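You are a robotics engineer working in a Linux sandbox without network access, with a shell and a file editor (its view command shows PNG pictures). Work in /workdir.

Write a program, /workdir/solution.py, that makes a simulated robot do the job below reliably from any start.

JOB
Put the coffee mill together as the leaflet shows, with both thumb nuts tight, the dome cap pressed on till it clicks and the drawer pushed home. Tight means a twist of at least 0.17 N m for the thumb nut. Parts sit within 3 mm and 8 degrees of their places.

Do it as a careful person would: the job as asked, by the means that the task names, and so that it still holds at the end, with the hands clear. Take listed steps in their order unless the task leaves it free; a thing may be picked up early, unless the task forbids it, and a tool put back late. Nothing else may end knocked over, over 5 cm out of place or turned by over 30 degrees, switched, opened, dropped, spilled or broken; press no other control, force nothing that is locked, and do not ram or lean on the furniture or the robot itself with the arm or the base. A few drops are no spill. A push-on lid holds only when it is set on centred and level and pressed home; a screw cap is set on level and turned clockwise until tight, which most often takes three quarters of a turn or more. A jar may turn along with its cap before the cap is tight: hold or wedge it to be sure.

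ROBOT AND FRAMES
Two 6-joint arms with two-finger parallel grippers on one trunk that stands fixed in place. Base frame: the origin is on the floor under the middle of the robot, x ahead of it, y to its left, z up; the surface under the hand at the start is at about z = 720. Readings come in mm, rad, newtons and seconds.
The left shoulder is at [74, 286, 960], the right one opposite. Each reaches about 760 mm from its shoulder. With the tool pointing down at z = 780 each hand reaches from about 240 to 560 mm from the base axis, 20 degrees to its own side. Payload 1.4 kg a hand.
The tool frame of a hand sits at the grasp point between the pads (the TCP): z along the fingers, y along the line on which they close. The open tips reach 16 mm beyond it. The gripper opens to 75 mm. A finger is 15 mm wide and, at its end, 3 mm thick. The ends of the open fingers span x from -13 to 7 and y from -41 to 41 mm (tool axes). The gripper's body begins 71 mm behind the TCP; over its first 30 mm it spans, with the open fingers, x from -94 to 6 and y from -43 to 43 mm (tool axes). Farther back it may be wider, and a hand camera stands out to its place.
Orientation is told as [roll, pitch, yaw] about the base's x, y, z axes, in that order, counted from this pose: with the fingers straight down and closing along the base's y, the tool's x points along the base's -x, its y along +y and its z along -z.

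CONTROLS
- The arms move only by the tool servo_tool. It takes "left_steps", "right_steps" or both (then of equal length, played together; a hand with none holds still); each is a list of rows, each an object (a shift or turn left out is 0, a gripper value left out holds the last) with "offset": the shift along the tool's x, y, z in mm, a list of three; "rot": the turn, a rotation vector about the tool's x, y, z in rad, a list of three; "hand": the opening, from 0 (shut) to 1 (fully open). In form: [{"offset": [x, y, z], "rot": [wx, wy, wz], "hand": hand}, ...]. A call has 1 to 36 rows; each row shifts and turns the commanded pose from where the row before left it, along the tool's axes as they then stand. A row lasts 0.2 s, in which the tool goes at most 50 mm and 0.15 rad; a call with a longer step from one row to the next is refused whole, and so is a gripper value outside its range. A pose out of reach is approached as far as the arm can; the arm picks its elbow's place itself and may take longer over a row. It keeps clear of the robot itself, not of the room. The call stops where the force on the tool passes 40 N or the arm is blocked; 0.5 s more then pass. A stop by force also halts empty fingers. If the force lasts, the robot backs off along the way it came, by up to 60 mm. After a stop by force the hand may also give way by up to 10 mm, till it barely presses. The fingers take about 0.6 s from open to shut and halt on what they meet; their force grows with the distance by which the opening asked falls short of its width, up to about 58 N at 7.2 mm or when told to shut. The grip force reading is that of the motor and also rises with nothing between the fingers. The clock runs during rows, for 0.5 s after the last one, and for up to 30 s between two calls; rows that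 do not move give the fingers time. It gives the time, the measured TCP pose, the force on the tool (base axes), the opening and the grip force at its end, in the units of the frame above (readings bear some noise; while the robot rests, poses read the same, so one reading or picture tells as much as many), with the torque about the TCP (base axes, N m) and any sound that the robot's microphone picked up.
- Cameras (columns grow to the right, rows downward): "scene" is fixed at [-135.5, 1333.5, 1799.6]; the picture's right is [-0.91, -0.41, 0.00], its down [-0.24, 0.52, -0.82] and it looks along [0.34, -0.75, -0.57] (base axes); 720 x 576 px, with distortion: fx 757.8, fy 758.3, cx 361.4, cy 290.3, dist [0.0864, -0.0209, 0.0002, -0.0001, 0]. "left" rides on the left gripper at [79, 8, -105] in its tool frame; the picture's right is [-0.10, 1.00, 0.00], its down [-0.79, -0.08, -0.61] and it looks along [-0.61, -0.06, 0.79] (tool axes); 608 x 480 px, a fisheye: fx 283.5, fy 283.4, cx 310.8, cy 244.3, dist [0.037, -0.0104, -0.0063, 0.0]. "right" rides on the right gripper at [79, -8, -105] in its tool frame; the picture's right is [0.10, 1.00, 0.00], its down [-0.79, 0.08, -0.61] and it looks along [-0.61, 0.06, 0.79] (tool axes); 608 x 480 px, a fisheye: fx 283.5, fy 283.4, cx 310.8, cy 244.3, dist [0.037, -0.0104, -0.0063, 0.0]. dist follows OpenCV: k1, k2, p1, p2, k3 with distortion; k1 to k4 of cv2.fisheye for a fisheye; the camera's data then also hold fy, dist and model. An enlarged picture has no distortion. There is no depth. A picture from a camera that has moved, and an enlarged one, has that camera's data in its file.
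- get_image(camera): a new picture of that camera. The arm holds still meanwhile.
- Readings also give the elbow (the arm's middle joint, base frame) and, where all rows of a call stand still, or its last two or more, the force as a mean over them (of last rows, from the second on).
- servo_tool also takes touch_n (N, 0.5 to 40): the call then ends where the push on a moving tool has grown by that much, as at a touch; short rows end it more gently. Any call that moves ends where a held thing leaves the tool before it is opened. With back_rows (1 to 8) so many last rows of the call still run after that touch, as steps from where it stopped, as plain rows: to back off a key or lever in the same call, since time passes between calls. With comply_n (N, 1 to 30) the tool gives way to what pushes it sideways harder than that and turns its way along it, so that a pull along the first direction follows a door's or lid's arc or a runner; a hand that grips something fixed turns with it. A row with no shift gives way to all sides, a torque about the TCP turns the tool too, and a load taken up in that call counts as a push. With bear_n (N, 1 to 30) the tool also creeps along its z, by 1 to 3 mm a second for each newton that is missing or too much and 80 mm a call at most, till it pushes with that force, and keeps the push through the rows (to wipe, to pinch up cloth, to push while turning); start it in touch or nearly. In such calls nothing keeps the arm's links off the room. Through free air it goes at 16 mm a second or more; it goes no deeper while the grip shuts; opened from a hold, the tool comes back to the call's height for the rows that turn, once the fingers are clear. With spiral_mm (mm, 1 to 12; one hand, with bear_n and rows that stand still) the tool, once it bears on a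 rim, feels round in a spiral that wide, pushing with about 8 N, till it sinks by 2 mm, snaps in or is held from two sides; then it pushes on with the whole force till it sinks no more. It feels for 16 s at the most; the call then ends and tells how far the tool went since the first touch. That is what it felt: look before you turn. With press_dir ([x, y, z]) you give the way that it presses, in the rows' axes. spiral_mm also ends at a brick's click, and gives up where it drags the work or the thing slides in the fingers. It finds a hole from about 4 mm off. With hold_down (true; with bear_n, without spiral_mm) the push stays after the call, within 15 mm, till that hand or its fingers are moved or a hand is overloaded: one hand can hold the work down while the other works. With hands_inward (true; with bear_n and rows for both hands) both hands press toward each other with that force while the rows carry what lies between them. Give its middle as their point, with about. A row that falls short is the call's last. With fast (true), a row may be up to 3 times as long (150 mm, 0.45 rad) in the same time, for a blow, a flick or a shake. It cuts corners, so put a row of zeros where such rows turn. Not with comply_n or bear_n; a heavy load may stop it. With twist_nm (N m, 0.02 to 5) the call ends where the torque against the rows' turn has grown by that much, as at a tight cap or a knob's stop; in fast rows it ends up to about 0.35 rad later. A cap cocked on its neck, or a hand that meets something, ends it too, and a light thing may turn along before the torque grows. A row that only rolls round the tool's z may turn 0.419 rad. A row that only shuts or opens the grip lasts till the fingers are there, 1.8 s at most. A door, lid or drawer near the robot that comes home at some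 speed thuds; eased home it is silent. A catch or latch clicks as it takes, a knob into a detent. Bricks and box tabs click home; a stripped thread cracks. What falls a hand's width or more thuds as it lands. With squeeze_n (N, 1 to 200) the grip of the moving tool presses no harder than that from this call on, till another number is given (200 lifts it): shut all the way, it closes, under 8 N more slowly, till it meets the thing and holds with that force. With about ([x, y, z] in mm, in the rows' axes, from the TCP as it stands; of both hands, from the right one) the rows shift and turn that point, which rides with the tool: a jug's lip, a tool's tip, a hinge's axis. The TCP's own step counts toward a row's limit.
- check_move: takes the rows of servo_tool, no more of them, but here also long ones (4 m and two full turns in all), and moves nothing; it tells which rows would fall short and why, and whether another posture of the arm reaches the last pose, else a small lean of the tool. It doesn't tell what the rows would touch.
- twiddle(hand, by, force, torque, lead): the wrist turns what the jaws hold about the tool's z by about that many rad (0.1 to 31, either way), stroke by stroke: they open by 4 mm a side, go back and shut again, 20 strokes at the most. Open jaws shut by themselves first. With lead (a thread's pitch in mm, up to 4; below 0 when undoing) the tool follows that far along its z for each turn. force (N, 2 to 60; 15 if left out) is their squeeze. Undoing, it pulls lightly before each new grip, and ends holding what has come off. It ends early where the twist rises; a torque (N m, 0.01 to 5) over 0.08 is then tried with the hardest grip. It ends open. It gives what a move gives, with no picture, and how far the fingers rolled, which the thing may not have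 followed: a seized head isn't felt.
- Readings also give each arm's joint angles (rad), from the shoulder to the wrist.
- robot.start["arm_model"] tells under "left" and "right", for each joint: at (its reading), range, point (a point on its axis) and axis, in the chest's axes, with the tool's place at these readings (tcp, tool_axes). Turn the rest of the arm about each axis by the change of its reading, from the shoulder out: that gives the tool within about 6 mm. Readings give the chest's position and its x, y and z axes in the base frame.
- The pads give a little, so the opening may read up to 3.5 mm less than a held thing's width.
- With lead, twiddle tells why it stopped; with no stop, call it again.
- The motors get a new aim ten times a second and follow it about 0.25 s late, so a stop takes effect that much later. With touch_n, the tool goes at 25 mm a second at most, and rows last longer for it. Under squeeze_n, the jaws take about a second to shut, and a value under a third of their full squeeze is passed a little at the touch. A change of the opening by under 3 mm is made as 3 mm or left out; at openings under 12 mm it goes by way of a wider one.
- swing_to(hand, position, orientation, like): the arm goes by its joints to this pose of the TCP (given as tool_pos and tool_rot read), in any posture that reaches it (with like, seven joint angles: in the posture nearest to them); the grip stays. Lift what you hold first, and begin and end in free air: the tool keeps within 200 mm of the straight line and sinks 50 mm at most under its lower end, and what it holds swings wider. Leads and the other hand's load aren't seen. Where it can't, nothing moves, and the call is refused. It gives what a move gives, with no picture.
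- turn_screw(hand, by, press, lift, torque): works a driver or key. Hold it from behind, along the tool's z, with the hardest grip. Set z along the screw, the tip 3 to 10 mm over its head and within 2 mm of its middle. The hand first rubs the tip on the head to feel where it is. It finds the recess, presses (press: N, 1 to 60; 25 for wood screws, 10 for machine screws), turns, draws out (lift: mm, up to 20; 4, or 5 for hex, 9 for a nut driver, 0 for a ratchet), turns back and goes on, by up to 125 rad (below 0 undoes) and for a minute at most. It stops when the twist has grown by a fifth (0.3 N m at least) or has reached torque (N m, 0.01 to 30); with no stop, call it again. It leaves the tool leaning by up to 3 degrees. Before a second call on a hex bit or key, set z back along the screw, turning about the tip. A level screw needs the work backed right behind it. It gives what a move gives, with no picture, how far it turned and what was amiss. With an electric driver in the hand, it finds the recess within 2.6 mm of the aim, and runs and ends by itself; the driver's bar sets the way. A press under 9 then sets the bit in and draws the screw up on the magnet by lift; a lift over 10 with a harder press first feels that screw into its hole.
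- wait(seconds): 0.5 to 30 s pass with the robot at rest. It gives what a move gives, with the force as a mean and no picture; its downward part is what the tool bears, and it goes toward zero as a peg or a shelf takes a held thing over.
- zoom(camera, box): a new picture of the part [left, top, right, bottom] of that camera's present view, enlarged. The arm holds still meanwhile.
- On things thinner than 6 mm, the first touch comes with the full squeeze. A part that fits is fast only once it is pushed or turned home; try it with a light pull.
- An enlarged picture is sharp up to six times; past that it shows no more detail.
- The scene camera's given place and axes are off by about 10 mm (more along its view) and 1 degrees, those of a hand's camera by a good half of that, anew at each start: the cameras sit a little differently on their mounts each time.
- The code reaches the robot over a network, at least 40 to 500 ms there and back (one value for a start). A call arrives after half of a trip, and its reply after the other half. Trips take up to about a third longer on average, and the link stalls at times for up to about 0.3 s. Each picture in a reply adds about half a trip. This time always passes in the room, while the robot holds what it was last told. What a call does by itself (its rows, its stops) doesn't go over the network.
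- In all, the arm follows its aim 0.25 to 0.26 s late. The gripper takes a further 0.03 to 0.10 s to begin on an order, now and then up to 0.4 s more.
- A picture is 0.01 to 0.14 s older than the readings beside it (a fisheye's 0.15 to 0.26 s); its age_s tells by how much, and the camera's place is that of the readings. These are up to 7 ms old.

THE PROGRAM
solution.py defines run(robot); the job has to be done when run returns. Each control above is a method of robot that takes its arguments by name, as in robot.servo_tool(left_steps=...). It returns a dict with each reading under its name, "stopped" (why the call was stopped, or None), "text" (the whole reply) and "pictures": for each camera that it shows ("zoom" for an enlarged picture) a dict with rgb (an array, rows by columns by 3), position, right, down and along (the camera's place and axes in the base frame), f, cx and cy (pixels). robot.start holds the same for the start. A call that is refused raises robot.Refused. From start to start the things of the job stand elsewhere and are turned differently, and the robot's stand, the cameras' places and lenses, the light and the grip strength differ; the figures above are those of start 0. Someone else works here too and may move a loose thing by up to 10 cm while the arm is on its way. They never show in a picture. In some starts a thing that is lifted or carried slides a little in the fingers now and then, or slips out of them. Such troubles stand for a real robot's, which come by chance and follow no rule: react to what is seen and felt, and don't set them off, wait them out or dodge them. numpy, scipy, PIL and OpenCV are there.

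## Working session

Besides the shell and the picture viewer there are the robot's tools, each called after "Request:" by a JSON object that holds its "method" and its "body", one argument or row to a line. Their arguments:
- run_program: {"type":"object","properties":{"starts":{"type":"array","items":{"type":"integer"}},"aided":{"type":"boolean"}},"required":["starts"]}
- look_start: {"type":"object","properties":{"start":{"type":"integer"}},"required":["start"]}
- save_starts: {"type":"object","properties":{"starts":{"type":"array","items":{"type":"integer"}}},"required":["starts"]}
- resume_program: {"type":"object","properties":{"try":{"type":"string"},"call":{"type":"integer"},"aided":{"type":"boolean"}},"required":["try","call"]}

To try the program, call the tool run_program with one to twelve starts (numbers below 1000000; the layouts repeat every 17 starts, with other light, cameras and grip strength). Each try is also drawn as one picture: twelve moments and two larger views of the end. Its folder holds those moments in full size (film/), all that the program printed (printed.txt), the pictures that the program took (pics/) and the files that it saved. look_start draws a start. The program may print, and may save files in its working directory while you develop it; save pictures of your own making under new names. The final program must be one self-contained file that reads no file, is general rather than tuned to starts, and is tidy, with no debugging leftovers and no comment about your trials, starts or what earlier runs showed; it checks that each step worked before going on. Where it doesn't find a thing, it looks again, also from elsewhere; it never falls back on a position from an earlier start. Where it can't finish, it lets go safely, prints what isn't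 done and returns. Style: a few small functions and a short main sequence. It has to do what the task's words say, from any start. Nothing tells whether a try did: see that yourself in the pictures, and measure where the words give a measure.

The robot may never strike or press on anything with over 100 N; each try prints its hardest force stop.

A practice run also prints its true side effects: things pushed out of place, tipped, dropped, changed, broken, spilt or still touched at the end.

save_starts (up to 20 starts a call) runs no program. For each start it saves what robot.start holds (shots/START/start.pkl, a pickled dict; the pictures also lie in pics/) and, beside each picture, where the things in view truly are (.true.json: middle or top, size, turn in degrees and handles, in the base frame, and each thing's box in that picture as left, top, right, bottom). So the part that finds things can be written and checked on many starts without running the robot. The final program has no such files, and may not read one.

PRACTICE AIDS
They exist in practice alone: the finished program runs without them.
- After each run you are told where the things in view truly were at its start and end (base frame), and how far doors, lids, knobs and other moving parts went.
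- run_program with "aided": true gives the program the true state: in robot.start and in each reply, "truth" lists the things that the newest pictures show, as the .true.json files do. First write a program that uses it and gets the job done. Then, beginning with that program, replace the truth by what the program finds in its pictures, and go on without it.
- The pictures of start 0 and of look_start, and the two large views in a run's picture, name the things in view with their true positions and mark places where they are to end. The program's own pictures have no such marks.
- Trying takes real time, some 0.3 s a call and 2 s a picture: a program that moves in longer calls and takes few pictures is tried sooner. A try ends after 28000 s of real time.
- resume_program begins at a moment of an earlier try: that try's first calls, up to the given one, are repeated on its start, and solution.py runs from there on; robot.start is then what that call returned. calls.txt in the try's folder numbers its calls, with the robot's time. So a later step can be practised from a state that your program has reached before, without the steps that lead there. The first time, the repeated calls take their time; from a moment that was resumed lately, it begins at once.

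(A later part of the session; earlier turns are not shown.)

```bash
cd /workdir; cat src/j_steps.py src/z_dev.py /tmp/m.py tools/mk.sh
```

```text
# ---------------------------------------------------------------- putting parts in from above

def tool_for(shop, arm, height):
    """The tool pose that has the held part at that height over its seat."""
    part = shop.held(arm)
    return part.goal(shop, height) @ inv(part.local)


def line_up(shop, arm, target, within=.9):
    """Looks and corrects until the tool is at target(), a pose that depends on what is seen."""
    for k in range(4):
        shop.see_mill(arm)
        error = diff(arm.pose(), target())
        log('   line up', error * DEG)  # DEV
        if length(error[:2]) < within and abs(error[2]) < 3 and length(error[3:]) < .025 or k == 3:
            return
        arm.settle(target(), .7 * within, height=2.5)


def feel_round(shop, arm, width):
    """Presses lightly and rubs the part to and fro over the way in, along the arm, while it sweeps across."""
    part = shop.held(arm)
    T, centre = tool_for(shop, arm, part.miss(shop)[2]), part.pose[:3, 3]
    along = unit((centre - arm.errors[6:9]) * [1, 1, 0])
    phase = circle(36)[1:]
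    rub = np.sin(6 * phase) * (3 + .3 * width) * np.minimum(1, phase[::-1] / 1.2)
    shifts = np.outer(rub, along) + np.outer(np.sin(phase) * width, np.cross(Z, along))
    arm.force = (part.weight - 2) * Z
    arm.go(T)
    arm.go(*(pose(shift) @ turned(T, part.twist * np.sin(3 * a), centre) for shift, a in zip(shifts, phase)), T)
    arm.trim(LEVEL)


def descend(shop, arm, goal):
    """Lowers the held part toward the height goal over its seat, in small steps at first. Gives whether it got there."""
    part = shop.held(arm)
    arm.force = part.weight * Z
    aim = start = height = part.miss(shop)[2]
    while height > goal + (1 if goal <= part.entry else 3):
        if height - aim > 7:
            return False
        aim = max(aim - (4 if start - height < 12 else 9), min(aim - 3, goal))
        arm.go(tool_for(shop, arm, aim), step=2.5)
        log('   sink', part.miss(shop) * DEG, arm.read('wrist_force'))  # DEV
        if part.miss(shop)[2] < height - 1.5:
            arm.trim(LEVEL)
        height = part.miss(shop)[2]
    return True


def sink(shop, arm, goal):
    """Works the held part down to the height goal over its seat. Gives whether it got there."""
    part, widths = shop.held(arm), [2, 3, 5, 7]
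    while not descend(shop, arm, goal):
        if len(widths) < 4 or part.miss(shop)[2] < goal + 4:
            shop.see_mill(arm)
            shop.see_held(arm)
        log('   stuck', part.miss(shop) * DEG)  # DEV
        if part.miss(shop)[2] < goal + 2:
            break
        if not widths:
            return False
        feel_round(shop, arm, widths.pop(0))
        log('   felt', part.miss(shop) * DEG, arm.read('wrist_force'), 'bias', arm.bias[:3])  # DEV
    return True


def lower_in(shop, arm):
    """Brings the held part over its seat, lines it up and lowers it in."""
    part = shop.held(arm)
    shop.travel(arm, tool_for(shop, arm, part.halts[0] + 8))
    for _ in range(3):
        shop.see_mill(arm)
        shop.see_held(arm)
        arm.settle(tool_for(shop, arm, part.halts[0]), 1, height=2.5)
        for height, goal in zip(part.halts, [*part.halts[1:], part.entry]):
            if height < 80:
                line_up(shop, arm, lambda: tool_for(shop, arm, height))
            if not sink(shop, arm, goal):
                break
        else:
            return
        arm.force = part.weight * Z
        arm.go(lifted(arm.pose(), 12), tool_for(shop, arm, part.halts[0] + 12), step=5)
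    raise Trouble(f'the {part.name} does not go in')


def press_on(shop, arm):
    """Presses the held cap straight down, harder and harder, till it clicks."""
    cap = shop.held(arm)
    checkpoint(shop, 'cap_on')  # DEV
    for force in range(5, 41, 5):
        arm.force = -force * Z
        stopped = arm.play([tool_for(shop, arm, cap.miss(shop)[2])] * 3)
        log('   press', force, cap.miss(shop) * DEG, arm.read('wrist_force'))  # DEV
        if stopped or 'click' in arm.reply['text']:
            break


# ---------------------------------------------------------------- the drawer

def slide_in(shop, arm):
    """Enters the drawer corner first, straightens it and slides it in as far as the fingers allow."""
    part = shop.held(arm)

    def target(x, y, z, yaw):
        swing = pose(92 * X) @ spin(Z, yaw) @ spin(Y, np.interp(x, [-80, -65], [.04, .01])) @ pose(-92 * X)
        return shop.mill.pose() @ pose([x, y, z]) @ part.seat @ swing @ inv(part.local)

    shop.travel(arm, target(-116, 0, 25, 0))
    shop.see_mill(arm)
    shop.see_held(arm)
    arm.settle(target(-120, 3, 5, .11), 1.5)
    arm.go(target(-104, 3, 4, .11))
    line_up(shop, arm, lambda: target(-104, 3, 3, .11), 1.2)
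    arm.bias[2] = 0
    for x, y, yaw in (-104, 3, .11), (-96, 3, .11), (-90, 3, .11), (-90, -3, .11), (-82, -2, .055), (-74, -1, 0), (-66, 0, 0), (-58, 0, 0), (-50, 0, 0):
        T = target(x, y, -5, yaw)
        for k in range(3):
            arm.go(T, step=4)
            if length(diff(T, arm.pose())[:2]) < 1.5:
                break
            arm.trim(LEVEL)
        log('   slide', x, k, part.miss(shop) * DEG, arm.read('wrist_force'))  # DEV
        if length(diff(T, arm.pose())[:2]) > 6:
            break
    shop.see_mill(arm)
    if not part.is_in(shop):
        arm.relax()
        arm.go(pose([-25, 0, 0]) @ arm.pose(), target(-120, 0, 10, 0), step=5)
        raise Trouble('the drawer does not go in')


def push_home(shop, drawer):
    """Pushes on the drawer's knob with the side of a shut finger, in short steps."""
    def pusher(arm, out):
        knob = np.array([out - 26.3, 0, 22.8])
        return (shop.mill.pose() @ drawer.seat @ pose(knob) @ spin(Y, -.25) @ tool((0, 0, 0), -arm.sign * np.pi / 2, .3)
                @ pose([5, -5.1 * arm.sign, -2]))

    if drawer.miss(shop)[0] > -1.2:
        return
    start, terrain = drawer.miss(shop)[0] - 22, shop.terrain(drawer)
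    arm = min(shop.arms, key=lambda a: effort(a, terrain, pusher(a, start)[None], 0, pusher(a, 0)[None])[0])
    shop.travel(arm, pusher(arm, start), 0)
    out, stalls = np.inf, 0
    while stalls < 5:
        shop.see_mill(arm)
        if not shop.see(arm, drawer):
            raise Moved(drawer)
        sagging = drawer.miss(shop)[0] < min(out + 1, -25)
        stalls, out = stalls + (drawer.miss(shop)[0] < out + 1), drawer.miss(shop)[0]
        log('   drawer out', drawer.miss(shop) * DEG, arm.read('wrist_force'))  # DEV
        if out > -1.2:
            break
        if sagging:
            arm.bias = np.zeros(6)
            arm.settle(lifted(pusher(arm, out - 6), -7), 2)
            arm.go(lifted(pusher(arm, out + 6), -7), step=4)
        arm.settle(lifted(pusher(arm, min(out + 20, 3.5)), 2 * sagging), 2, 4)
        finger = (inv(shop.mill.pose()) @ (arm.pose() - pusher(arm, 0)))[0, 3]
        drawer.pose = pose(shop.mill.pose()[:3, 0] * np.clip(finger - out, 0, -out)) @ drawer.pose
    arm.bias = np.zeros(6)
    arm.go(pusher(arm, out - 22))
    if out < -2.5:
        raise Trouble('the drawer sticks')


# ---------------------------------------------------------------- the nuts

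NUT_OPEN, NUT_HELD = 38, 20.5


def widest_stroke(shop, nut):
    """The arm, the grasp and the range of headings that turn the nut farthest in one stroke."""
    terrain, headings, strokes = shop.terrain(nut), np.radians(np.arange(-180, 181, 5)), []
    for arm in shop.arms:
        for tilt in np.radians(np.arange(0, 61, 6)):
            grasp = tool((0, 0, 9), 0., tilt) @ pose(-np.array(pad_spots(tilt, 10)[2]))
            T = shop.mill.pose() @ pose(nut.seat[:3, 3] + 2 * Z) @ spin(Z, headings) @ grasp
            free = (effort(arm, terrain, T, NUT_OPEN, T) < 8) & (arm.room(T)[:, 2] > .25)
            for run in np.split(np.arange(len(free)), np.flatnonzero(np.diff(free)) + 1):
                if free[run[0]]:
                    strokes.append((min(len(run), 30) - 3 * tilt, arm, grasp, headings[run[0]], headings[run[-1]]))
    return max(strokes, key=lambda stroke: stroke[0])[1:]


def tighten(shop, nut):
    arm, grasp, low, high = widest_stroke(shop, nut)
    log('stroke', arm.side, 'tilt', 180 - lean(grasp) * 57.3, low * 57.3, high * 57.3)  # DEV
    headings = np.linspace(high, low, 2 + int((high - low) / .13))

    def at(angles):
        return pose(nut.pose[:3, 3], shop.mill.pose()[:3, :3]) @ spin(Z, angles) @ grasp

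    def look():
        shop.see_mill(arm)
        if not shop.see(arm, nut):
            raise Moved(nut)
        log('   h', nut.miss(shop) * DEG)

    shop.travel(arm, lifted(at(high), 22), NUT_OPEN)
    look()
    tight = 0
    for k in range(70):
        if k % 6 == 0 or missed:
            if k and missed:
                arm.bias = arm.bias * LEVEL
                arm.settle(lifted(at(high), 15), 1.5, height=4)
            else:
                arm.settle(at(high), 1.5, 3)
            look()
            arm.settle(at(high), 1.2, 3)
        else:
            arm.settle(at(high), 2.2, 2, height=2.5)
        before = diff(arm.pose(), at(high))[:3]
        arm.force = -1.5 * Z
        stopped = arm.play(at(np.r_[high, headings]), NUT_HELD)
        twist, missed = arm.read('wrist_torque')[2], arm.gap() < NUT_HELD + .8
        log(k, before, 'gap', arm.gap(), 'off', diff(arm.pose(), at(low)) * DEG, 'M', twist, 'F', arm.read('wrist_force'), 'grip', arm.read('finger_force'))
        tight += twist > .2 and nut.miss(shop)[2] < 2.5
        if tight >= 2:
            break
        arm.force = 0 * Z
        if arm.lost:
            arm.grip(NUT_OPEN)
            arm.settle(lifted(arm.pose(), 20), 5)
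            arm.resync()
            missed = True
        else:
            arm.play(at(headings[::-1]), NUT_OPEN)
            arm.trim(.5 * EVERY)
            if not missed:
                nut.pose = lifted(nut.pose, -min(max(0, nut.miss(shop)[2]), 1.1 * (high - low) / 2 / np.pi))
    arm.relax()
    arm.grip(NUT_OPEN)
    checkpoint(shop, f'snug{DEV["calls"]}')
    for squeeze in (40, FIRM):
        arm.go(*at(headings[::-1][:len(headings) // 2 + 2]), step=20)
        mid = headings[::-1][len(headings) // 2 + 1]
        arm.settle(at(mid), 1.5, 3)
        arm.grip(0, squeeze)
        log('   final', squeeze, arm.gap(), arm.read('finger_force'), arm.read('wrist_torque')[2])
        for a in np.arange(1, 7) * .035:
            arm.go(at(mid - a))
            log('     ', a * 57.3, diff(arm.pose(), at(mid)) * DEG, arm.read('wrist_torque')[2])
            if arm.read('wrist_torque')[2] > (.35 if squeeze == 40 else .55):
                break
        arm.relax()
        arm.grip(NUT_OPEN)
    arm.settle(lifted(arm.pose(), 30), 5)
    look()


# ================================================================ DEV ONLY
import pickle, time, os, builtins
np.set_printoptions(precision=1, suppress=True, linewidth=170)
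DEG = np.array([1, 1, 1, 57.3, 57.3, 57.3])
DEV = dict(calls=0, n=0, truth={}, pics=0)
_logf = open('log.txt', 'w')
def log(*a, **k):
    builtins.print(*[round(float(x), 2) if isinstance(x, (float, np.floating)) else x for x in a], **k, file=_logf, flush=True)
_call = Arm.call
def call(self, name, **k):
    r = _call(self, name, **k); DEV['calls'] += 1; DEV['t'] = r.get('t', DEV.get('t')); DEV['pics'] += name in ('get_image', 'zoom')
    for t in r.get('truth', []):
        if 'yaw' in t: DEV['truth'].setdefault(t['name'], []).append(t)
    if name not in ('get_image', 'zoom') and (r['stopped'] or 'heard' in r['text']):
        txt = ' | '.join(l for l in r['text'].split('\n') if l and not l.startswith(('left_', 'right_', 'chest', 't:', 'truth', 'stops so')) and 'joints allow' not in l and 'allow a turn' not in l)
        log(f"   #{DEV['calls']} {self.side} {name} F{self.read('wrist_force')} M{np.round(self.read('wrist_torque'),2).tolist()} gap {self.gap()} :: {txt[:200]}")
    return r
Arm.call = call
def draw(view, items, others=()):
    im = np.ascontiguousarray(view.rgb.copy())
    for shape, T in items:
        for u in view.contour(shape, T, others)[2]:
            cv2.circle(im, tuple(np.round(u * 16).astype(int)), 14, (0, 255, 0), -1, cv2.LINE_AA, 4)
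    return im
def slim(view):
    return dict(png=cv2.imencode('.png', view.rgb)[1], place=view.place, f=view.focus, cx=view.centre[0], cy=view.centre[1], dist=view.fisheye, model='fisheye' if view.fisheye is not None else None)
def note(view, shape, T, others, tag, score, before, shop=None):
    DEV['n'] += 1; n = DEV['n']
    cv2.imwrite(f"d{n:03d}_{tag}.jpg", draw(view, [(shape, T)], others)[..., ::-1])
    if DEV.get('keep', True) and (tag != 'mill' or score < .65):
        pickle.dump(dict(tag=tag, view=slim(view), T=T, before=before, others=[([g.astype(np.float32) for g in s.solids], P) for s, P in others if length(P[:3, 3] - T[:3, 3]) < 170]), open(f"o{n:03d}_{tag}.pkl", 'wb'))
    if shop is None: log(f' d{n} {tag} {score:.2f}', diff(T, before) * DEG)
    else:
        C = inv(shop.mill.pose()) @ T
        log(f' d{n} {tag} {score:.2f} at', C[:3, 3], f'lean {lean(T)*57.3:.0f} yaw {heading(C)*57.3:.0f} moved', diff(T, before) * DEG)
def checkpoint(shop, name):
    car = lambda c: None if c is None else 'mill' if c is shop.mill else shop.arms.index(c)
    d = dict(mill={k: v for k, v in shop.mill.__dict__.items() if k != 'shape'}, shop={k: v for k, v in shop.__dict__.items() if k not in ('arms', 'parts', 'mill')},
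             arms=[{k: ({a: b for a, b in v.items() if a != 'pictures'} if k == 'reply' else v) for k, v in a.__dict__.items() if k not in ('robot', 'fisheye')} for a in shop.arms],
             parts=[dict(local=p.local, seat=p.seat, width=p.width, carrier=car(p.carrier)) for p in shop.parts], lens=[slim(a.fisheye) for a in shop.arms])
    pickle.dump((d, DEV['calls']), open(f'cp_{name}.pkl', 'wb')); log('CHECKPOINT', name, DEV['calls'], 'pics', DEV['pics'], 't', DEV.get('t'), 'cpu', time.process_time())
def restore(robot, path):
    d, DEV['calls'] = pickle.load(open(path, 'rb'))
    class Fake: start = pickle.load(open('/workdir/shots/0/start.pkl', 'rb'))
    shop = Workshop(Fake); shop.__dict__.update(d['shop']); shop.mill.__dict__.update(d['mill'])
    for a, v, l in zip(shop.arms, d['arms'], d['lens']):
        a.__dict__.update(v); a.robot = robot; a.fisheye = View(dict(l, rgb=cv2.imdecode(l['png'], 1)), l['place'])
        if robot: old = a.raw(); a.reply.update(robot.start); log('restore', a.side, diff(a.raw(), old) * DEG)
    for p, v in zip(shop.parts, d['parts']):
        p.__dict__.update(v); c = v['carrier']; p.carrier = None if c is None else shop.mill if c == 'mill' else shop.arms[c]
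    return shop
def from_truth(shop):
    tr = DEV['truth']; case = np.array([*tr['coffee mill case'][0]['centre'][:2], 805.])
    for p in shop.parts:
        ts = {tuple(t['centre']): t for n, l in tr.items() if n.split()[-1] == p.name for t in l}; ts = sorted(ts.values(), key=lambda t: t['centre'])
        t = ts[-1 if p.name == 'nut' and p.seats[0, 0, 3] > 0 else 0]; y = np.radians(t['yaw'] + (0 if p.name == 'crank' else 90)); guesses = []
        for tl in [np.zeros(3)] if t['tilt'] < 2 else [np.radians(t['tilt']) * np.array([np.cos(a), np.sin(a), 0]) for a in circle(12)]:
            for dy in ([0] if p.name != 'collar' else [0, .13, .26, .39]):
                R = turn(tl) @ turn([0, 0, y + dy]); guesses.append(pose(t['centre'] - case - R @ p.middle, R))
        p.pose = guesses[0]; p.guesses = guesses
    for p in shop.parts:
        if len(p.guesses) > 1:
            c = p.centre(); arm = min(shop.arms, key=lambda a: length(a.errors[6:9] - c)); az = np.arctan2(*(c - arm.errors[6:9])[1::-1])
            shop.travel(arm, drawn_in(arm, tool(c + (70 + p.radius) * Z, az, .3)), OPEN); v = arm.look(c, p.radius + 15)
            T, s = fit(v, p.shape, p.guesses, (5, 5, 4, .06, .06, .06), shop.covers(arm, p), count=16000); note(v, p.shape, T, shop.covers(arm, p), p.name, s, p.pose, shop); p.pose = T
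def run(robot):
    import traceback; t0 = time.time()
    try: main(robot)
    except Exception: log(traceback.format_exc()[-700:]); print('failed', traceback.format_exc().strip().split('\n')[-1])
    log('END wall', time.time() - t0, 'calls', DEV['calls'], 'pics', DEV['pics'], 't', DEV.get('t'), 'cpu', time.process_time())
def calibrate(shop):
    for arm in shop.arms:
        s=arm.sign
        for k,(p,yaw,tilt) in enumerate((([-200,200,190],-.3,.2),([-150,130,120],-1.0,0.),([-170,20,100],.3,.1),([-60,200,130],-1.2,.3),([-30,20,70],-.5,.7))):
            T=drawn_in(arm,tool(np.array(p)*[1,s,1],yaw*s,tilt));shop.travel(arm,T)
            if k==0: log('cam',arm.calibrate_camera(),arm.lens[:3,3])
            log(arm.find_bench(),end=' ')
        log(arm.errors[:6]*57,arm.errors[6:9],arm.errors[9:]*57)
def mount(shop,part):
    for _ in range(3):
        if part.is_in(shop):
            part.finish(shop);part.hand_to(shop.mill);return
        t=time.process_time();plan=Planner(shop,part).best()
        if not np.isfinite(plan.cost): raise Trouble('no plan')
        G=part.grasps[plan.grasp];log('PLAN',part.name,plan.arm.side,'cost',plan.cost,'G',G[:3,3],'tilt',(np.pi-lean(G))*57.3,'w',part.widths[plan.grasp],'place',None if plan.place is None else plan.place[:3,3],'cpu',time.process_time()-t)
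        pick(shop,part,plan)
        if plan.place is not None: set_down(shop,plan.arm,plan.place);continue
        part.seat=plan.seat;part.put_in(shop,plan.arm);checkpoint(shop,part.name+'_in')
        release(shop,plan.arm,45 if part.name=='drawer' else 28);shop.see_mill(plan.arm);shop.see(plan.arm,part);log('  miss',part.miss(shop)*DEG)
    raise Trouble('not mounted')
RESUME=None
def main(robot):
    if RESUME: shop=restore(robot,RESUME)
    else: shop=Workshop(robot);calibrate(shop);from_truth(shop);checkpoint(shop,'cal')
    for k,part in enumerate(shop.parts):
        if part.carrier is not shop.mill: mount(shop,part);checkpoint(shop,f'{k}{part.name}')
    for a in shop.arms: shop.park(a)
#!/bin/bash
# dev build: all modules + dev hooks + given extra files
cd /workdir; cat src/[a-y]_*.py src/z_dev.py "$@" > solution.py; python -c "import ast;ast.parse(open('solution.py').read())"
```

```bash
cd /workdir; ls runs/026_start5 | head -100 | tr '\n' ' '; echo; tail -n 45 runs/026_start5/log.txt | cut -c1-210
```

```text
calls.txt cp_0drawer.pkl cp_1bush.pkl cp_2burr.pkl cp_burr_in.pkl cp_bush_in.pkl cp_cal.pkl cp_drawer_in.pkl d001_collar.jpg d002_drawer.jpg d003_drawer.jpg d004_drawer.jpg d005_mill.jpg d006_drawer.jpg d007_mill.jpg d008_mill.jpg d009_mill.jpg d010_mill.jpg d011_mill.jpg d012_drawer.jpg d013_mill.jpg d014_drawer.jpg d015_mill.jpg d016_drawer.jpg d017_mill.jpg d018_drawer.jpg d019_mill.jpg d020_drawer.jpg d021_mill.jpg d022_drawer.jpg d023_bush.jpg d024_bush.jpg d025_bush.jpg d026_mill.jpg d027_bush.jpg d028_mill.jpg d029_mill.jpg d030_mill.jpg d031_mill.jpg d032_mill.jpg d033_bush.jpg d034_burr.jpg d035_burr.jpg d036_burr.jpg d037_mill.jpg d038_burr.jpg d039_mill.jpg d040_mill.jpg d041_burr.jpg d042_spindle.jpg d043_spindle.jpg d044_spindle.jpg d045_mill.jpg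 d046_spindle.jpg d047_spindle.jpg film film.png log.txt o001_collar.pkl o002_drawer.pkl o003_drawer.pkl o004_drawer.pkl o006_drawer.pkl o012_drawer.pkl o014_drawer.pkl o016_drawer.pkl o018_drawer.pkl o020_drawer.pkl o022_drawer.pkl o023_bush.pkl o024_bush.pkl o025_bush.pkl o027_bush.pkl o033_bush.pkl o034_burr.pkl o035_burr.pkl o036_burr.pkl o038_burr.pkl o041_burr.pkl o042_spindle.pkl o043_spindle.pkl o044_spindle.pkl o046_spindle.pkl o047_spindle.pkl pics printed.txt solution.py 
   gap 41.2
 d36 burr 0.92 at [  58.7 -228.8  -52.5] lean 0 yaw 51 moved [0.1 1.7 0.5 0.1 0.  0.2]
 d37 mill 0.86 [ 1.7 -0.3  1.8  0.3 -0.5  0.1]
 d38 burr 0.86 at [ 0.5  0.2 17.5] lean 1 yaw 90 moved [-0.1 -0.1  0.1  0.2  0.1  0.1]
 d39 mill 0.86 [ 1.2 -0.   1.7  0.4 -0.5  0. ]
   line up [ 0.8  0.4  2.5  0.1 -0.4 -0. ]
   sink [ 0.6  1.  26.5 -0.  -0.4  0.2] [ 4.7  2.9 -0.1]
   sink [-0.4  0.6 20.8 -0.1 -0.1  0.2] [-1.2 -0.6 -1.1]
   sink [ 1.1  0.7 18.3  0.1 -0.4  0.2] [-1.  -0.2 -1.5]
   sink [-0.2 -0.4 12.3 -0.1  0.  -0. ] [-1.9 -0.8 -1.9]
   sink [ 0.5  0.6  5.9 -0.1  0.  -0. ] [ 0.5 -0.6 -0.8]
   sink [-0.  -0.1  2.9 -0.1  0.  -0. ] [-0.4 -0.6 -0.9]
   sink [ 0.3  0.3 -0.2  0.1  0.1 -0. ] [-0.6  0.1 -1. ]
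CHECKPOINT burr_in 174 pics 53 t 243.4 cpu 15.24
 d40 mill 0.86 [ 1.6 -1.9  1.9  0.3 -0.5  0.1]
 d41 burr 0.86 at [ -0.2   2.  -18. ] lean 1 yaw 88 moved [ 0.7  1.   0.4 -0.1 -0.4 -1.6]
  miss [-0.2  2.  -0.6  0.  -0.2 -1.7]
CHECKPOINT 2burr 179 pics 55 t 247.3 cpu 15.64
PLAN spindle right cost 0.4 G [-4.2 -2.4 51.1] tilt 30.0 w 9.8 place None cpu 0.76
 d42 spindle 0.87 at [ -12.9 -142.   -73.2] lean 0 yaw -88 moved [-0.5 -3.5  0.7 -0.4 -0.2 -4. ]
 d43 spindle 0.88 at [ -13.6 -141.9  -74.2] lean 0 yaw -90 moved [-0.7  0.1 -1.   0.6  0.6 -1.4]
   off [-0.8  0.1  0.8 -0.7 -0.3  1.6]
   gap 9.2
 d44 spindle 0.82 at [ -16.6 -143.8  -53.4] lean 1 yaw -90 moved [-0.1 -0.2  0.1 -0.2 -0.3  0. ]
 d45 mill 0.79 [ 0.8  4.2  1.9  0.6 -0.5  0.2]
 d46 spindle 0.38 at [ 14.3 -51.2  26.3] lean 5 yaw -4 moved [ 2.2  2.4  5.6  2.2  1.7 -0.7]
 d47 spindle 0.42 at [ 19.9 -64.9  23. ] lean 16 yaw 4 moved [  7.8 -11.2   2.2  -4.4  -9.1   7.8]
      ~~~~^^^^^^^
  File "solution.py", line 1486, in main
    if part.carrier is not shop.mill: mount(shop,part);checkpoint(shop,f'{k}{part.name}')
                                      ~~~~~^^^^^^^^^^^
  File "solution.py", line 1478, in mount
    part.seat=plan.seat;part.put_in(shop,plan.arm);checkpoint(shop,part.name+'_in')
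                        ~~~~~~~~~~~^^^^^^^^^^^^^^^
  File "solution.py", line 779, in put_in
    lower_in(shop, arm)
    ~~~~~~~~^^^^^^^^^^^
  File "solution.py", line 1210, in lower_in
    shop.see_held(arm)
    ~~~~~~~~~~~~~^^^^^
  File "solution.py", line 963, in see_held
    raise Trouble(f'the {part.name} has slipped')
<run_path>.Trouble: the spindle has slipped

END wall 372.29 calls 194 pics 60 t 272.4 cpu 17.89
```

```bash
cd /workdir; for s in 7 14; do echo == $s; tail -n 22 runs/026_start$s/log.txt | cut -c1-230; done
```

```text
== 7
 d34 burr 0.93 at [  25.5 -360.5  -77.6] lean 21 yaw 31 moved [-0.5  0.6 -0.  -0.1 -0.  -0. ]
   off [ 1.  -0.8  0.7 -0.  -0.1 -0.1]
   gap 40.0
   #148 right servo_tool F[-0.5 -0.5  0.4] M[0.0, 0.04, 0.02] gap 0.0 :: stopped in row 7 (right hand): the held thing left the tool; the commanded pose is now the measured one
Traceback (most recent call last):
  File "solution.py", line 1458, in run
    try: main(robot)
         ~~~~^^^^^^^
  File "solution.py", line 1486, in main
    if part.carrier is not shop.mill: mount(shop,part);checkpoint(shop,f'{k}{part.name}')
                                      ~~~~~^^^^^^^^^^^
  File "solution.py", line 1476, in mount
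    pick(shop,part,plan)
    ~~~~^^^^^^^^^^^^^^^^
  File "solution.py", line 1100, in pick
    arm.go(above, step=5)
    ~~~~~~^^^^^^^^^^^^^^^
  File "solution.py", line 490, in go
    raise Trouble('the hand met something')
<run_path>.Trouble: the hand met something

END wall 341.55 calls 148 pics 48 t 195.6 cpu 14.08
== 14
   gap 40.0
   #147 right servo_tool F[-0.5  0.  -0.2] M[0.03, 0.02, -0.05] gap 0.0 :: stopped in row 1 (right hand): the held thing left the tool; the commanded pose is now the measured one
run
    try: main(robot)
         ~~~~^^^^^^^
  File "solution.py", line 1486, in main
    if part.carrier is not shop.mill: mount(shop,part);checkpoint(shop,f'{k}{part.name}')
                                      ~~~~~^^^^^^^^^^^
  File "solution.py", line 1476, in mount
    pick(shop,part,plan)
    ~~~~^^^^^^^^^^^^^^^^
  File "solution.py", line 1101, in pick
    arm.settle(above, 6)
    ~~~~~~~~~~^^^^^^^^^^
  File "solution.py", line 508, in settle
    self.go(T, step=np.clip(length(error[:3]) / 3, 3, 12))
    ~~~~~~~^^^^^^^^^^^^^^^^^^^^^^^^^^^^^^^^^^^^^^^^^^^^^^^
  File "solution.py", line 490, in go
    raise Trouble('the hand met something')
<run_path>.Trouble: the hand met something

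END wall 330.51 calls 147 pics 44 t 258.5 cpu 13.59
```

```bash
cd /workdir; cat tools/gam.py; grep -n "PLAN burr" -A6 runs/026_start14/log.txt | cut -c1-200;  grep -n "PLAN burr" -A6 runs/026_start7/log.txt | cut -c1-200; grep -n "PLAN burr" -A5 runs/026_start5/log.txt | cut -c1-200; ls runs/026_start14/d0[2-4]*burr*; python tools/gam.py v/a.png 0.7 3 500 runs/026_start5/d043_spindle.jpg runs/026_start5/d044_spindle.jpg runs/026_start5/d046_spindle.jpg runs/026_start7/d034_burr.jpg $(ls runs/026_start14/d*burr.jpg | tail -1) runs/026_start5/d035_burr.jpg
```

```text
import sys,cv2,numpy as np
# gam.py OUT gamma cols width file[:x0,y0,x1,y1] ...  (rotated upright, brightened)
out,g,cols,w=sys.argv[1],float(sys.argv[2]),int(sys.argv[3]),int(sys.argv[4]);ims=[]
for a in sys.argv[5:]:
    f,_,b=a.partition(':');im=cv2.imread(f)
    if b: x0,y0,x1,y1=map(int,b.split(','));im=im[y0:y1,x0:x1]
    im=(255*(im/255.)**g).astype(np.uint8)[::-1,::-1];im=cv2.resize(im,(w,int(w*im.shape[0]/im.shape[1])),interpolation=cv2.INTER_CUBIC);ims.append(im)
h=max(i.shape[0] for i in ims);S=np.zeros((h*-(-len(ims)//cols),w*cols,3),np.uint8)
for k,i in enumerate(ims): S[k//cols*h:k//cols*h+i.shape[0],k%cols*w:k%cols*w+w]=i
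cv2.imwrite(out,S)
69:PLAN burr right cost 3.59 G [-4.7 -4.7 35.7] tilt 42.0 w 42 place None cpu 0.35
70- d29 burr 0.89 at [  17.9 -313.7  -77. ] lean 1 yaw -107 moved [-1.8 -4.7  0.2 -0.8 -0.2 -0.4]
71- d30 burr 0.91 at [  16.9 -312.2  -77.2] lean 1 yaw -107 moved [-1.   1.5 -0.3  0.1  0.1 -0.2]
72-   off [ 0.3 -1.3 -0.9 -0.1 -0.  -0. ]
73-   gap 40.0
74-   #147 right servo_tool F[-0.5  0.  -0.2] M[0.03, 0.02, -0.05] gap 0.0 :: stopped in row 1 (right hand): the held thing left the tool; the commanded pose is now the measured one
75-run
76:PLAN burr right cost 2.07 G [-1.   3.6 36.8] tilt 24.0 w 42 place None cpu 0.47
77- d33 burr 0.92 at [  26.  -361.1  -77.6] lean 21 yaw 31 moved [-1.  -0.4  0.4 -0.4  0.4 -0.4]
78- d34 burr 0.93 at [  25.5 -360.5  -77.6] lean 21 yaw 31 moved [-0.5  0.6 -0.  -0.1 -0.  -0. ]
79-   off [ 1.  -0.8  0.7 -0.  -0.1 -0.1]
80-   gap 40.0
81-   #148 right servo_tool F[-0.5 -0.5  0.4] M[0.0, 0.04, 0.02] gap 0.0 :: stopped in row 7 (right hand): the held thing left the tool; the commanded pose is now the measured one
82-Traceback (most recent call last):
80:PLAN burr right cost 2.43 G [-2.4  4.2 36.6] tilt 30.0 w 42 place None cpu 0.41
81- d34 burr 0.86 at [  60.1 -229.4  -76.6] lean 0 yaw 50 moved [ 0.6 -4.2 -0.8 -0.3 -0.3 -0.1]
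82- d35 burr 0.91 at [  58.8 -230.3  -77. ] lean 0 yaw 50 moved [-1.3 -0.9 -0.4 -0.1  0.1  0.3]
83-   off [ 1.4  1.3  0.3  0.1 -0.1 -0.4]
84-   gap 41.2
85- d36 burr 0.92 at [  58.7 -228.8  -52.5] lean 0 yaw 51 moved [0.1 1.7 0.5 0.1 0.  0.2]
runs/026_start14/d029_burr.jpg
runs/026_start14/d030_burr.jpg
```

View /workdir/v/a.png

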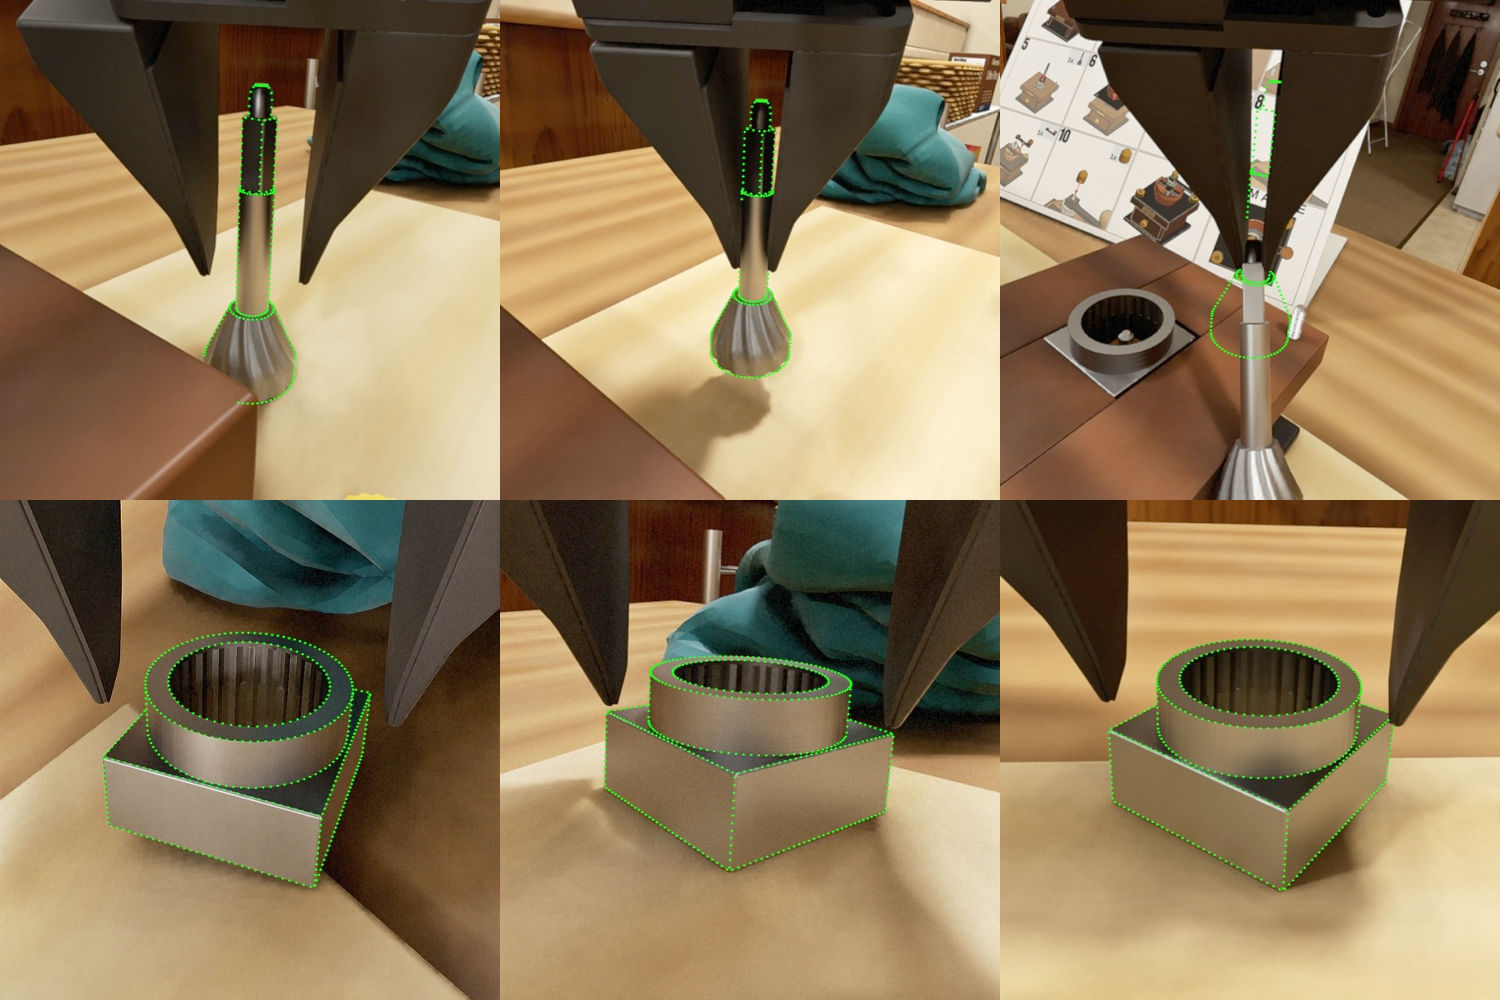

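```bash
cd /workdir; tail -n 12 runs/026_start5/calls.txt | cut -c1-220; echo; tail -n 6 runs/026_start7/calls.txt | cut -c1-220; echo; tail -n 6 runs/026_start14/calls.txt | cut -c1-220; grep -h "gap" runs/02[0-6]*/log.txt | grep -v "#" | grep -E "gap (3[89]|4[0-4])" | awk '{print $2}' | tr '\n' ' '; for s in 5 7 14 6; do echo; grep -E "^   gap" runs/026_start$s/log.txt | tr '\n' ' '; done
```

```text
183 257.4 s servo_tool
184 258.4 s servo_tool
185 259.8 s servo_tool
186 260.8 s servo_tool
187 261.1 s zoom
188 262.7 s servo_tool
189 264.7 s servo_tool
190 265.0 s zoom
191 267.8 s servo_tool
192 272.4 s servo_tool
193 272.7 s get_image
194 273.5 s zoom

143 188.9 s servo_tool
144 190.2 s servo_tool
145 191.1 s servo_tool
146 191.3 s zoom
147 193.3 s servo_tool
148 195.6 s servo_tool

142 251.5 s servo_tool
143 252.7 s servo_tool
144 253.2 s zoom
145 255.0 s servo_tool
146 257.2 s servo_tool
147 258.5 s servo_tool
40.9 40.0 40.0 41.2 40.0 
   gap 3.2    gap 14.4    gap 41.2    gap 9.2 
   gap 3.4    gap 14.9    gap 40.0 
   gap 9.9    gap 14.7    gap 40.0 
   gap 3.2 
```

View /workdir/runs/026_start14/film.png

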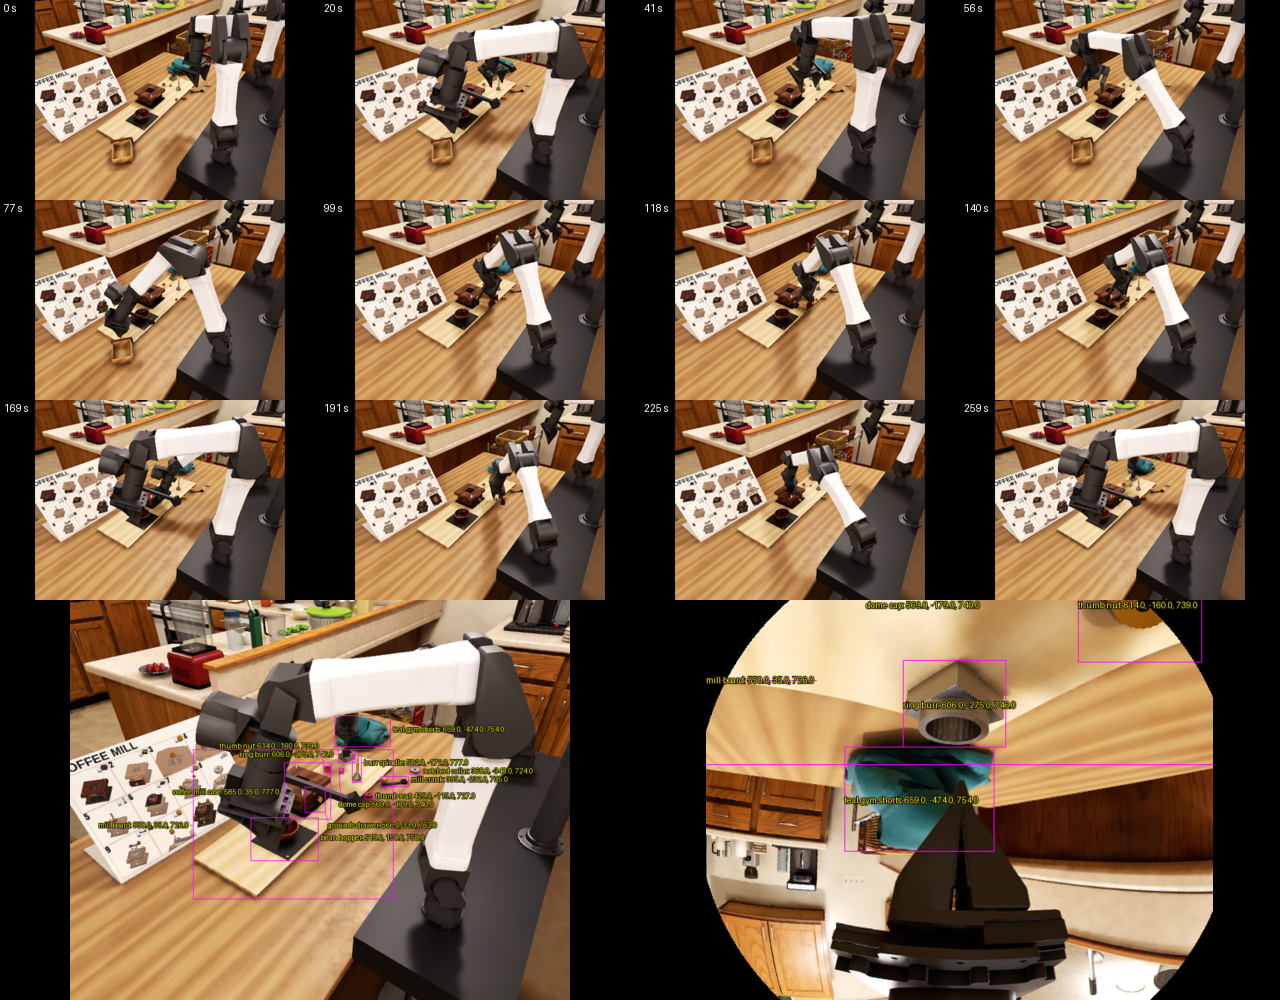

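```bash
cd /workdir; ls runs/026_start5/film; cat runs/026_start5/printed.txt | tail -5; python tools/gam.py v/a.png 0.7 2 700 runs/026_start5/d045_mill.jpg runs/026_start5/d046_spindle.jpg; cat tools/lib.py
```

```text
00_0s.png
01_22s.png
02_45s.png
03_65s.png
04_84s.png
05_100s.png
06_124s.png
07_150s.png
08_177s.png
09_208s.png
10_243s.png
11_274s.png
failed <run_path>.Trouble: the spindle has slipped
import glob,json,pickle,sys,os,time
for f in sorted(glob.glob('/workdir/src/[a-y]_*.py')): exec(open(f).read())
_cwd=os.getcwd();os.chdir('/tmp');exec(open('/workdir/src/z_dev.py').read());os.chdir(_cwd)
log=print
def note(*a,**k): pass
np.set_printoptions(precision=2,suppress=True,linewidth=170)
DEG=np.array([1,1,1,57.3,57.3,57.3])
def load_pic(png):
    d=json.load(open(png[:-4]+'.json'));d['rgb']=cv2.imread(png)[...,::-1].copy();return d
def unslim(d): return View(dict(d,rgb=cv2.imdecode(d['png'],1)),d['place'])
def draw(view, items, others=(),gamma=1):
    im = (255*(view.rgb/255.)**gamma).astype(np.uint8).copy()
    for shape, T in items:
        for u in view.contour(shape, T, others)[2]:
            cv2.circle(im, tuple(np.round(u * 16).astype(int)), 12, (0, 255, 0), -1, cv2.LINE_AA, 4)
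    return im
def sheet(ims,out,cols,w,flip=True):
    ims=[cv2.resize(i[::-1,::-1] if flip else i,(w,int(w*i.shape[0]/i.shape[1])),interpolation=cv2.INTER_AREA if w<i.shape[1] else cv2.INTER_CUBIC) for i in ims]
    h=max(i.shape[0] for i in ims);S=np.zeros((h*-(-len(ims)//cols),w*cols,3),np.uint8)
    for k,i in enumerate(ims): S[k//cols*h:k//cols*h+i.shape[0],k%cols*w:k%cols*w+w]=i
    cv2.imwrite(out,S[...,::-1])
```

View /workdir/v/a.png

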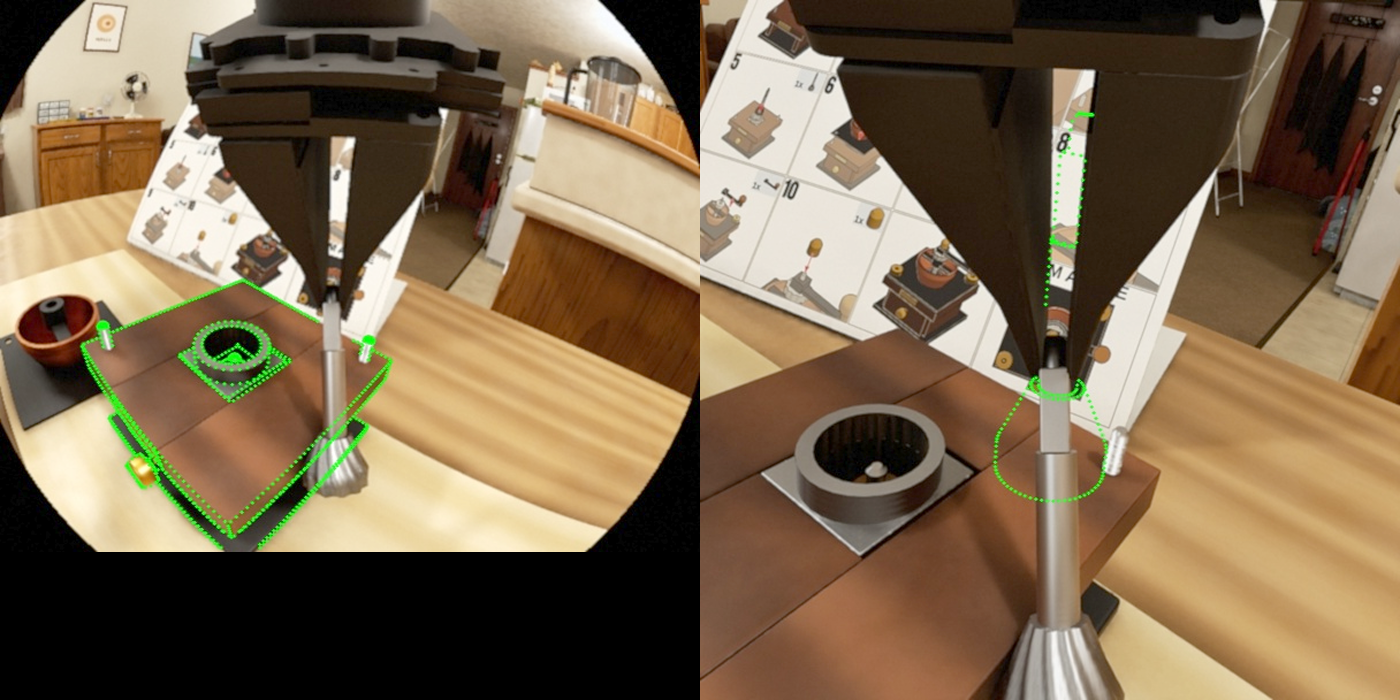

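```bash
cd /workdir; grep -H -E "^   gap (3[89]|4[0-4])" -B4 -A2 runs/0[12]*/log.txt | cut -c1-190 | grep -v 026_ | head -50; grep -l "left the tool" runs/*/log.txt runs/*/printed.txt
```

```text
runs/011_start12/log.txt- d28 burr hover score 0.83 [ -87.2  -324.47  -75.75] lean 0.2 yaw -4.9 moved [-2.29 -0.63 -0.49  0.01  0.22  0.21]
runs/011_start12/log.txt-   NEW KEYS {'2.85 times; it has an f, cx and cy of its own': ''}
runs/011_start12/log.txt- d29 burr at score 0.88 [ -87.56 -325.09  -75.63] lean 0.0 yaw -4.5 moved [-0.35 -0.62  0.12  0.01 -0.21  0.43]
runs/011_start12/log.txt-   off [ 0.23  1.22 -0.51  0.05  0.24 -0.04]
runs/011_start12/log.txt:   gap 40.8 53.6
runs/011_start12/log.txt-   NEW KEYS {'2.83 times; it has an f, cx and cy of its own': ''}
runs/011_start12/log.txt- d30 held burr lifted score 0.57 moved [ 2.86  1.46  2.82 -1.08  0.45  1.76] world [ -61.84 -328.16  -44.27] 1.4
--
runs/011_start5/log.txt-   off [ 1.22 -2.39 -0.49 -0.15  0.22 -0.45]
runs/011_start5/log.txt-   NEW KEYS {'2.98 times; it has an f, cx and cy of its own': ''}
runs/011_start5/log.txt- d21 burr at score 0.88 [  55.76 -224.88  -74.03] lean 0.7 yaw 51.5 moved [ 0.64  1.2   0.95  0.02 -0.18  0.19]
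runs/011_start5/log.txt-   off [-0.94 -0.53 -1.47  0.06  0.29  0.15]
runs/011_start5/log.txt:   gap 43.6 50.8
runs/011_start5/log.txt- d22 held burr lifted score 0.62 moved [-1.53 -1.19  1.41 -0.81  2.21 -3.17] world [  63.05 -228.54  -38.05] 2.2
runs/011_start5/log.txt- d23 mill score 0.82 [ 9.73 -1.52  1.5  -0.22 -0.55 -1.26]
--
runs/015_start5/log.txt- d33 burr at score 0.89 [  57.71 -228.31  -73.82] lean 0.6 yaw 50.0 moved [0.08 0.19 0.07 0.02 0.01 0.08]
runs/015_start5/log.txt-   off [ 1.19 -0.94  1.91  0.   -0.31 -0.25]
runs/015_start5/log.txt- d34 burr at score 0.88 [  57.68 -227.97  -73.74] lean 0.6 yaw 50.1 moved [-0.03  0.33  0.08  0.02 -0.05  0.08]
runs/015_start5/log.txt-   off [-0.47 -0.53 -0.46 -0.05  0.18 -0.11]
runs/015_start5/log.txt:   gap 43.6 50.9
runs/015_start5/log.txt- d35 held burr lifted score 0.92 moved [-0.77 -0.31  1.86 -6.01 -0.68 -6.42] world [  50.43 -230.17  -60.77] 1.3
runs/015_start5/log.txt- d36 mill score 0.63 [ 3.4  -1.49  1.28  0.   -0.75  0.24]
--
runs/015_start7/log.txt- d29 burr at score 0.92 [  23.67 -358.46  -75.72] lean 20.3 yaw 29.2 moved [ 0.56 -0.03  0.6  -0.18 -0.05 -0.07]
runs/015_start7/log.txt-   off [-0.14 -0.47 -1.98  0.2   0.11 -0.  ]
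runs/015_start7/log.txt- d30 burr at score 0.92 [  23.66 -358.65  -75.18] lean 20.4 yaw 29.1 moved [-0.02 -0.19  0.53  0.03 -0.03 -0.03]
runs/015_start7/log.txt-   off [-0.4  -0.06 -2.1   0.21  0.18  0.03]
runs/015_start7/log.txt:   gap 40.0 51.1
runs/015_start7/log.txt- d31 held burr lifted score 0.91 moved [ 0.95  0.79  2.25 -0.75  0.02 -1.48] world [  20.24 -362.16  -56.8 ] 20.4
runs/015_start7/log.txt- d32 mill score 0.91 [ 1.77 -0.32  1.64  0.08 -0.56  0.14]
--
runs/022_start5/log.txt-PLAN burr right cost 2.43 G [-2.4  4.2 36.6] tilt 30.0 w 42 place None cpu 0.47
runs/022_start5/log.txt- d39 burr 0.85 at [  60.4 -229.5  -76.4] lean 0 yaw 50 moved [ 0.3 -4.3 -0.8 -0.4 -0.2 -0.2]
runs/022_start5/log.txt- d40 burr 0.91 at [  59.8 -227.4  -76.7] lean 0 yaw 51 moved [-0.5  2.2 -0.3  0.1  0.   0.6]
runs/022_start5/log.txt-   off [ 0.6 -1.3 -1.2  0.  -0.2 -0.5]
runs/022_start5/log.txt:   gap 40.9
runs/022_start5/log.txt- d41 burr 0.93 at [  59.6 -228.5  -50.2] lean 1 yaw 55 moved [-2.5 -0.1 -1.9  1.2  0.   5.2]
runs/022_start5/log.txt- d42 mill 0.85 [ 1.6  0.1  2.   0.1 -0.5 -0.2]
--
runs/022_start7/log.txt-PLAN burr right cost 2.06 G [-1.   3.6 36.8] tilt 24.0 w 42 place None cpu 0.5
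runs/022_start7/log.txt- d39 burr 0.92 at [  26.7 -359.3  -77.1] lean 21 yaw 31 moved [-1.3 -1.4 -0.  -0.4  0.2 -0.6]
runs/022_start7/log.txt- d40 burr 0.94 at [  26.  -360.3  -76.9] lean 21 yaw 31 moved [-0.7 -1.   0.3 -0.1 -0.1 -0. ]
runs/022_start7/log.txt-   off [ 1.  -0.1 -0.5  0.1 -0.3  0.1]
runs/022_start7/log.txt:   gap 40.0
runs/022_start7/log.txt- d41 burr 0.95 at [  25.7 -359.5  -51.3] lean 20 yaw 31 moved [ 0.4  0.4  0.2 -0.3 -0.   0.3]
runs/022_start7/log.txt- d42 mill 0.85 [ 2.3 -1.6  2.6  0.2 -0.6 -0.2]
--
--
--
runs/014_start12/log.txt
runs/014_start5/log.txt
runs/022_start7/log.txt
runs/026_start14/log.txt
runs/026_start7/log.txt
```

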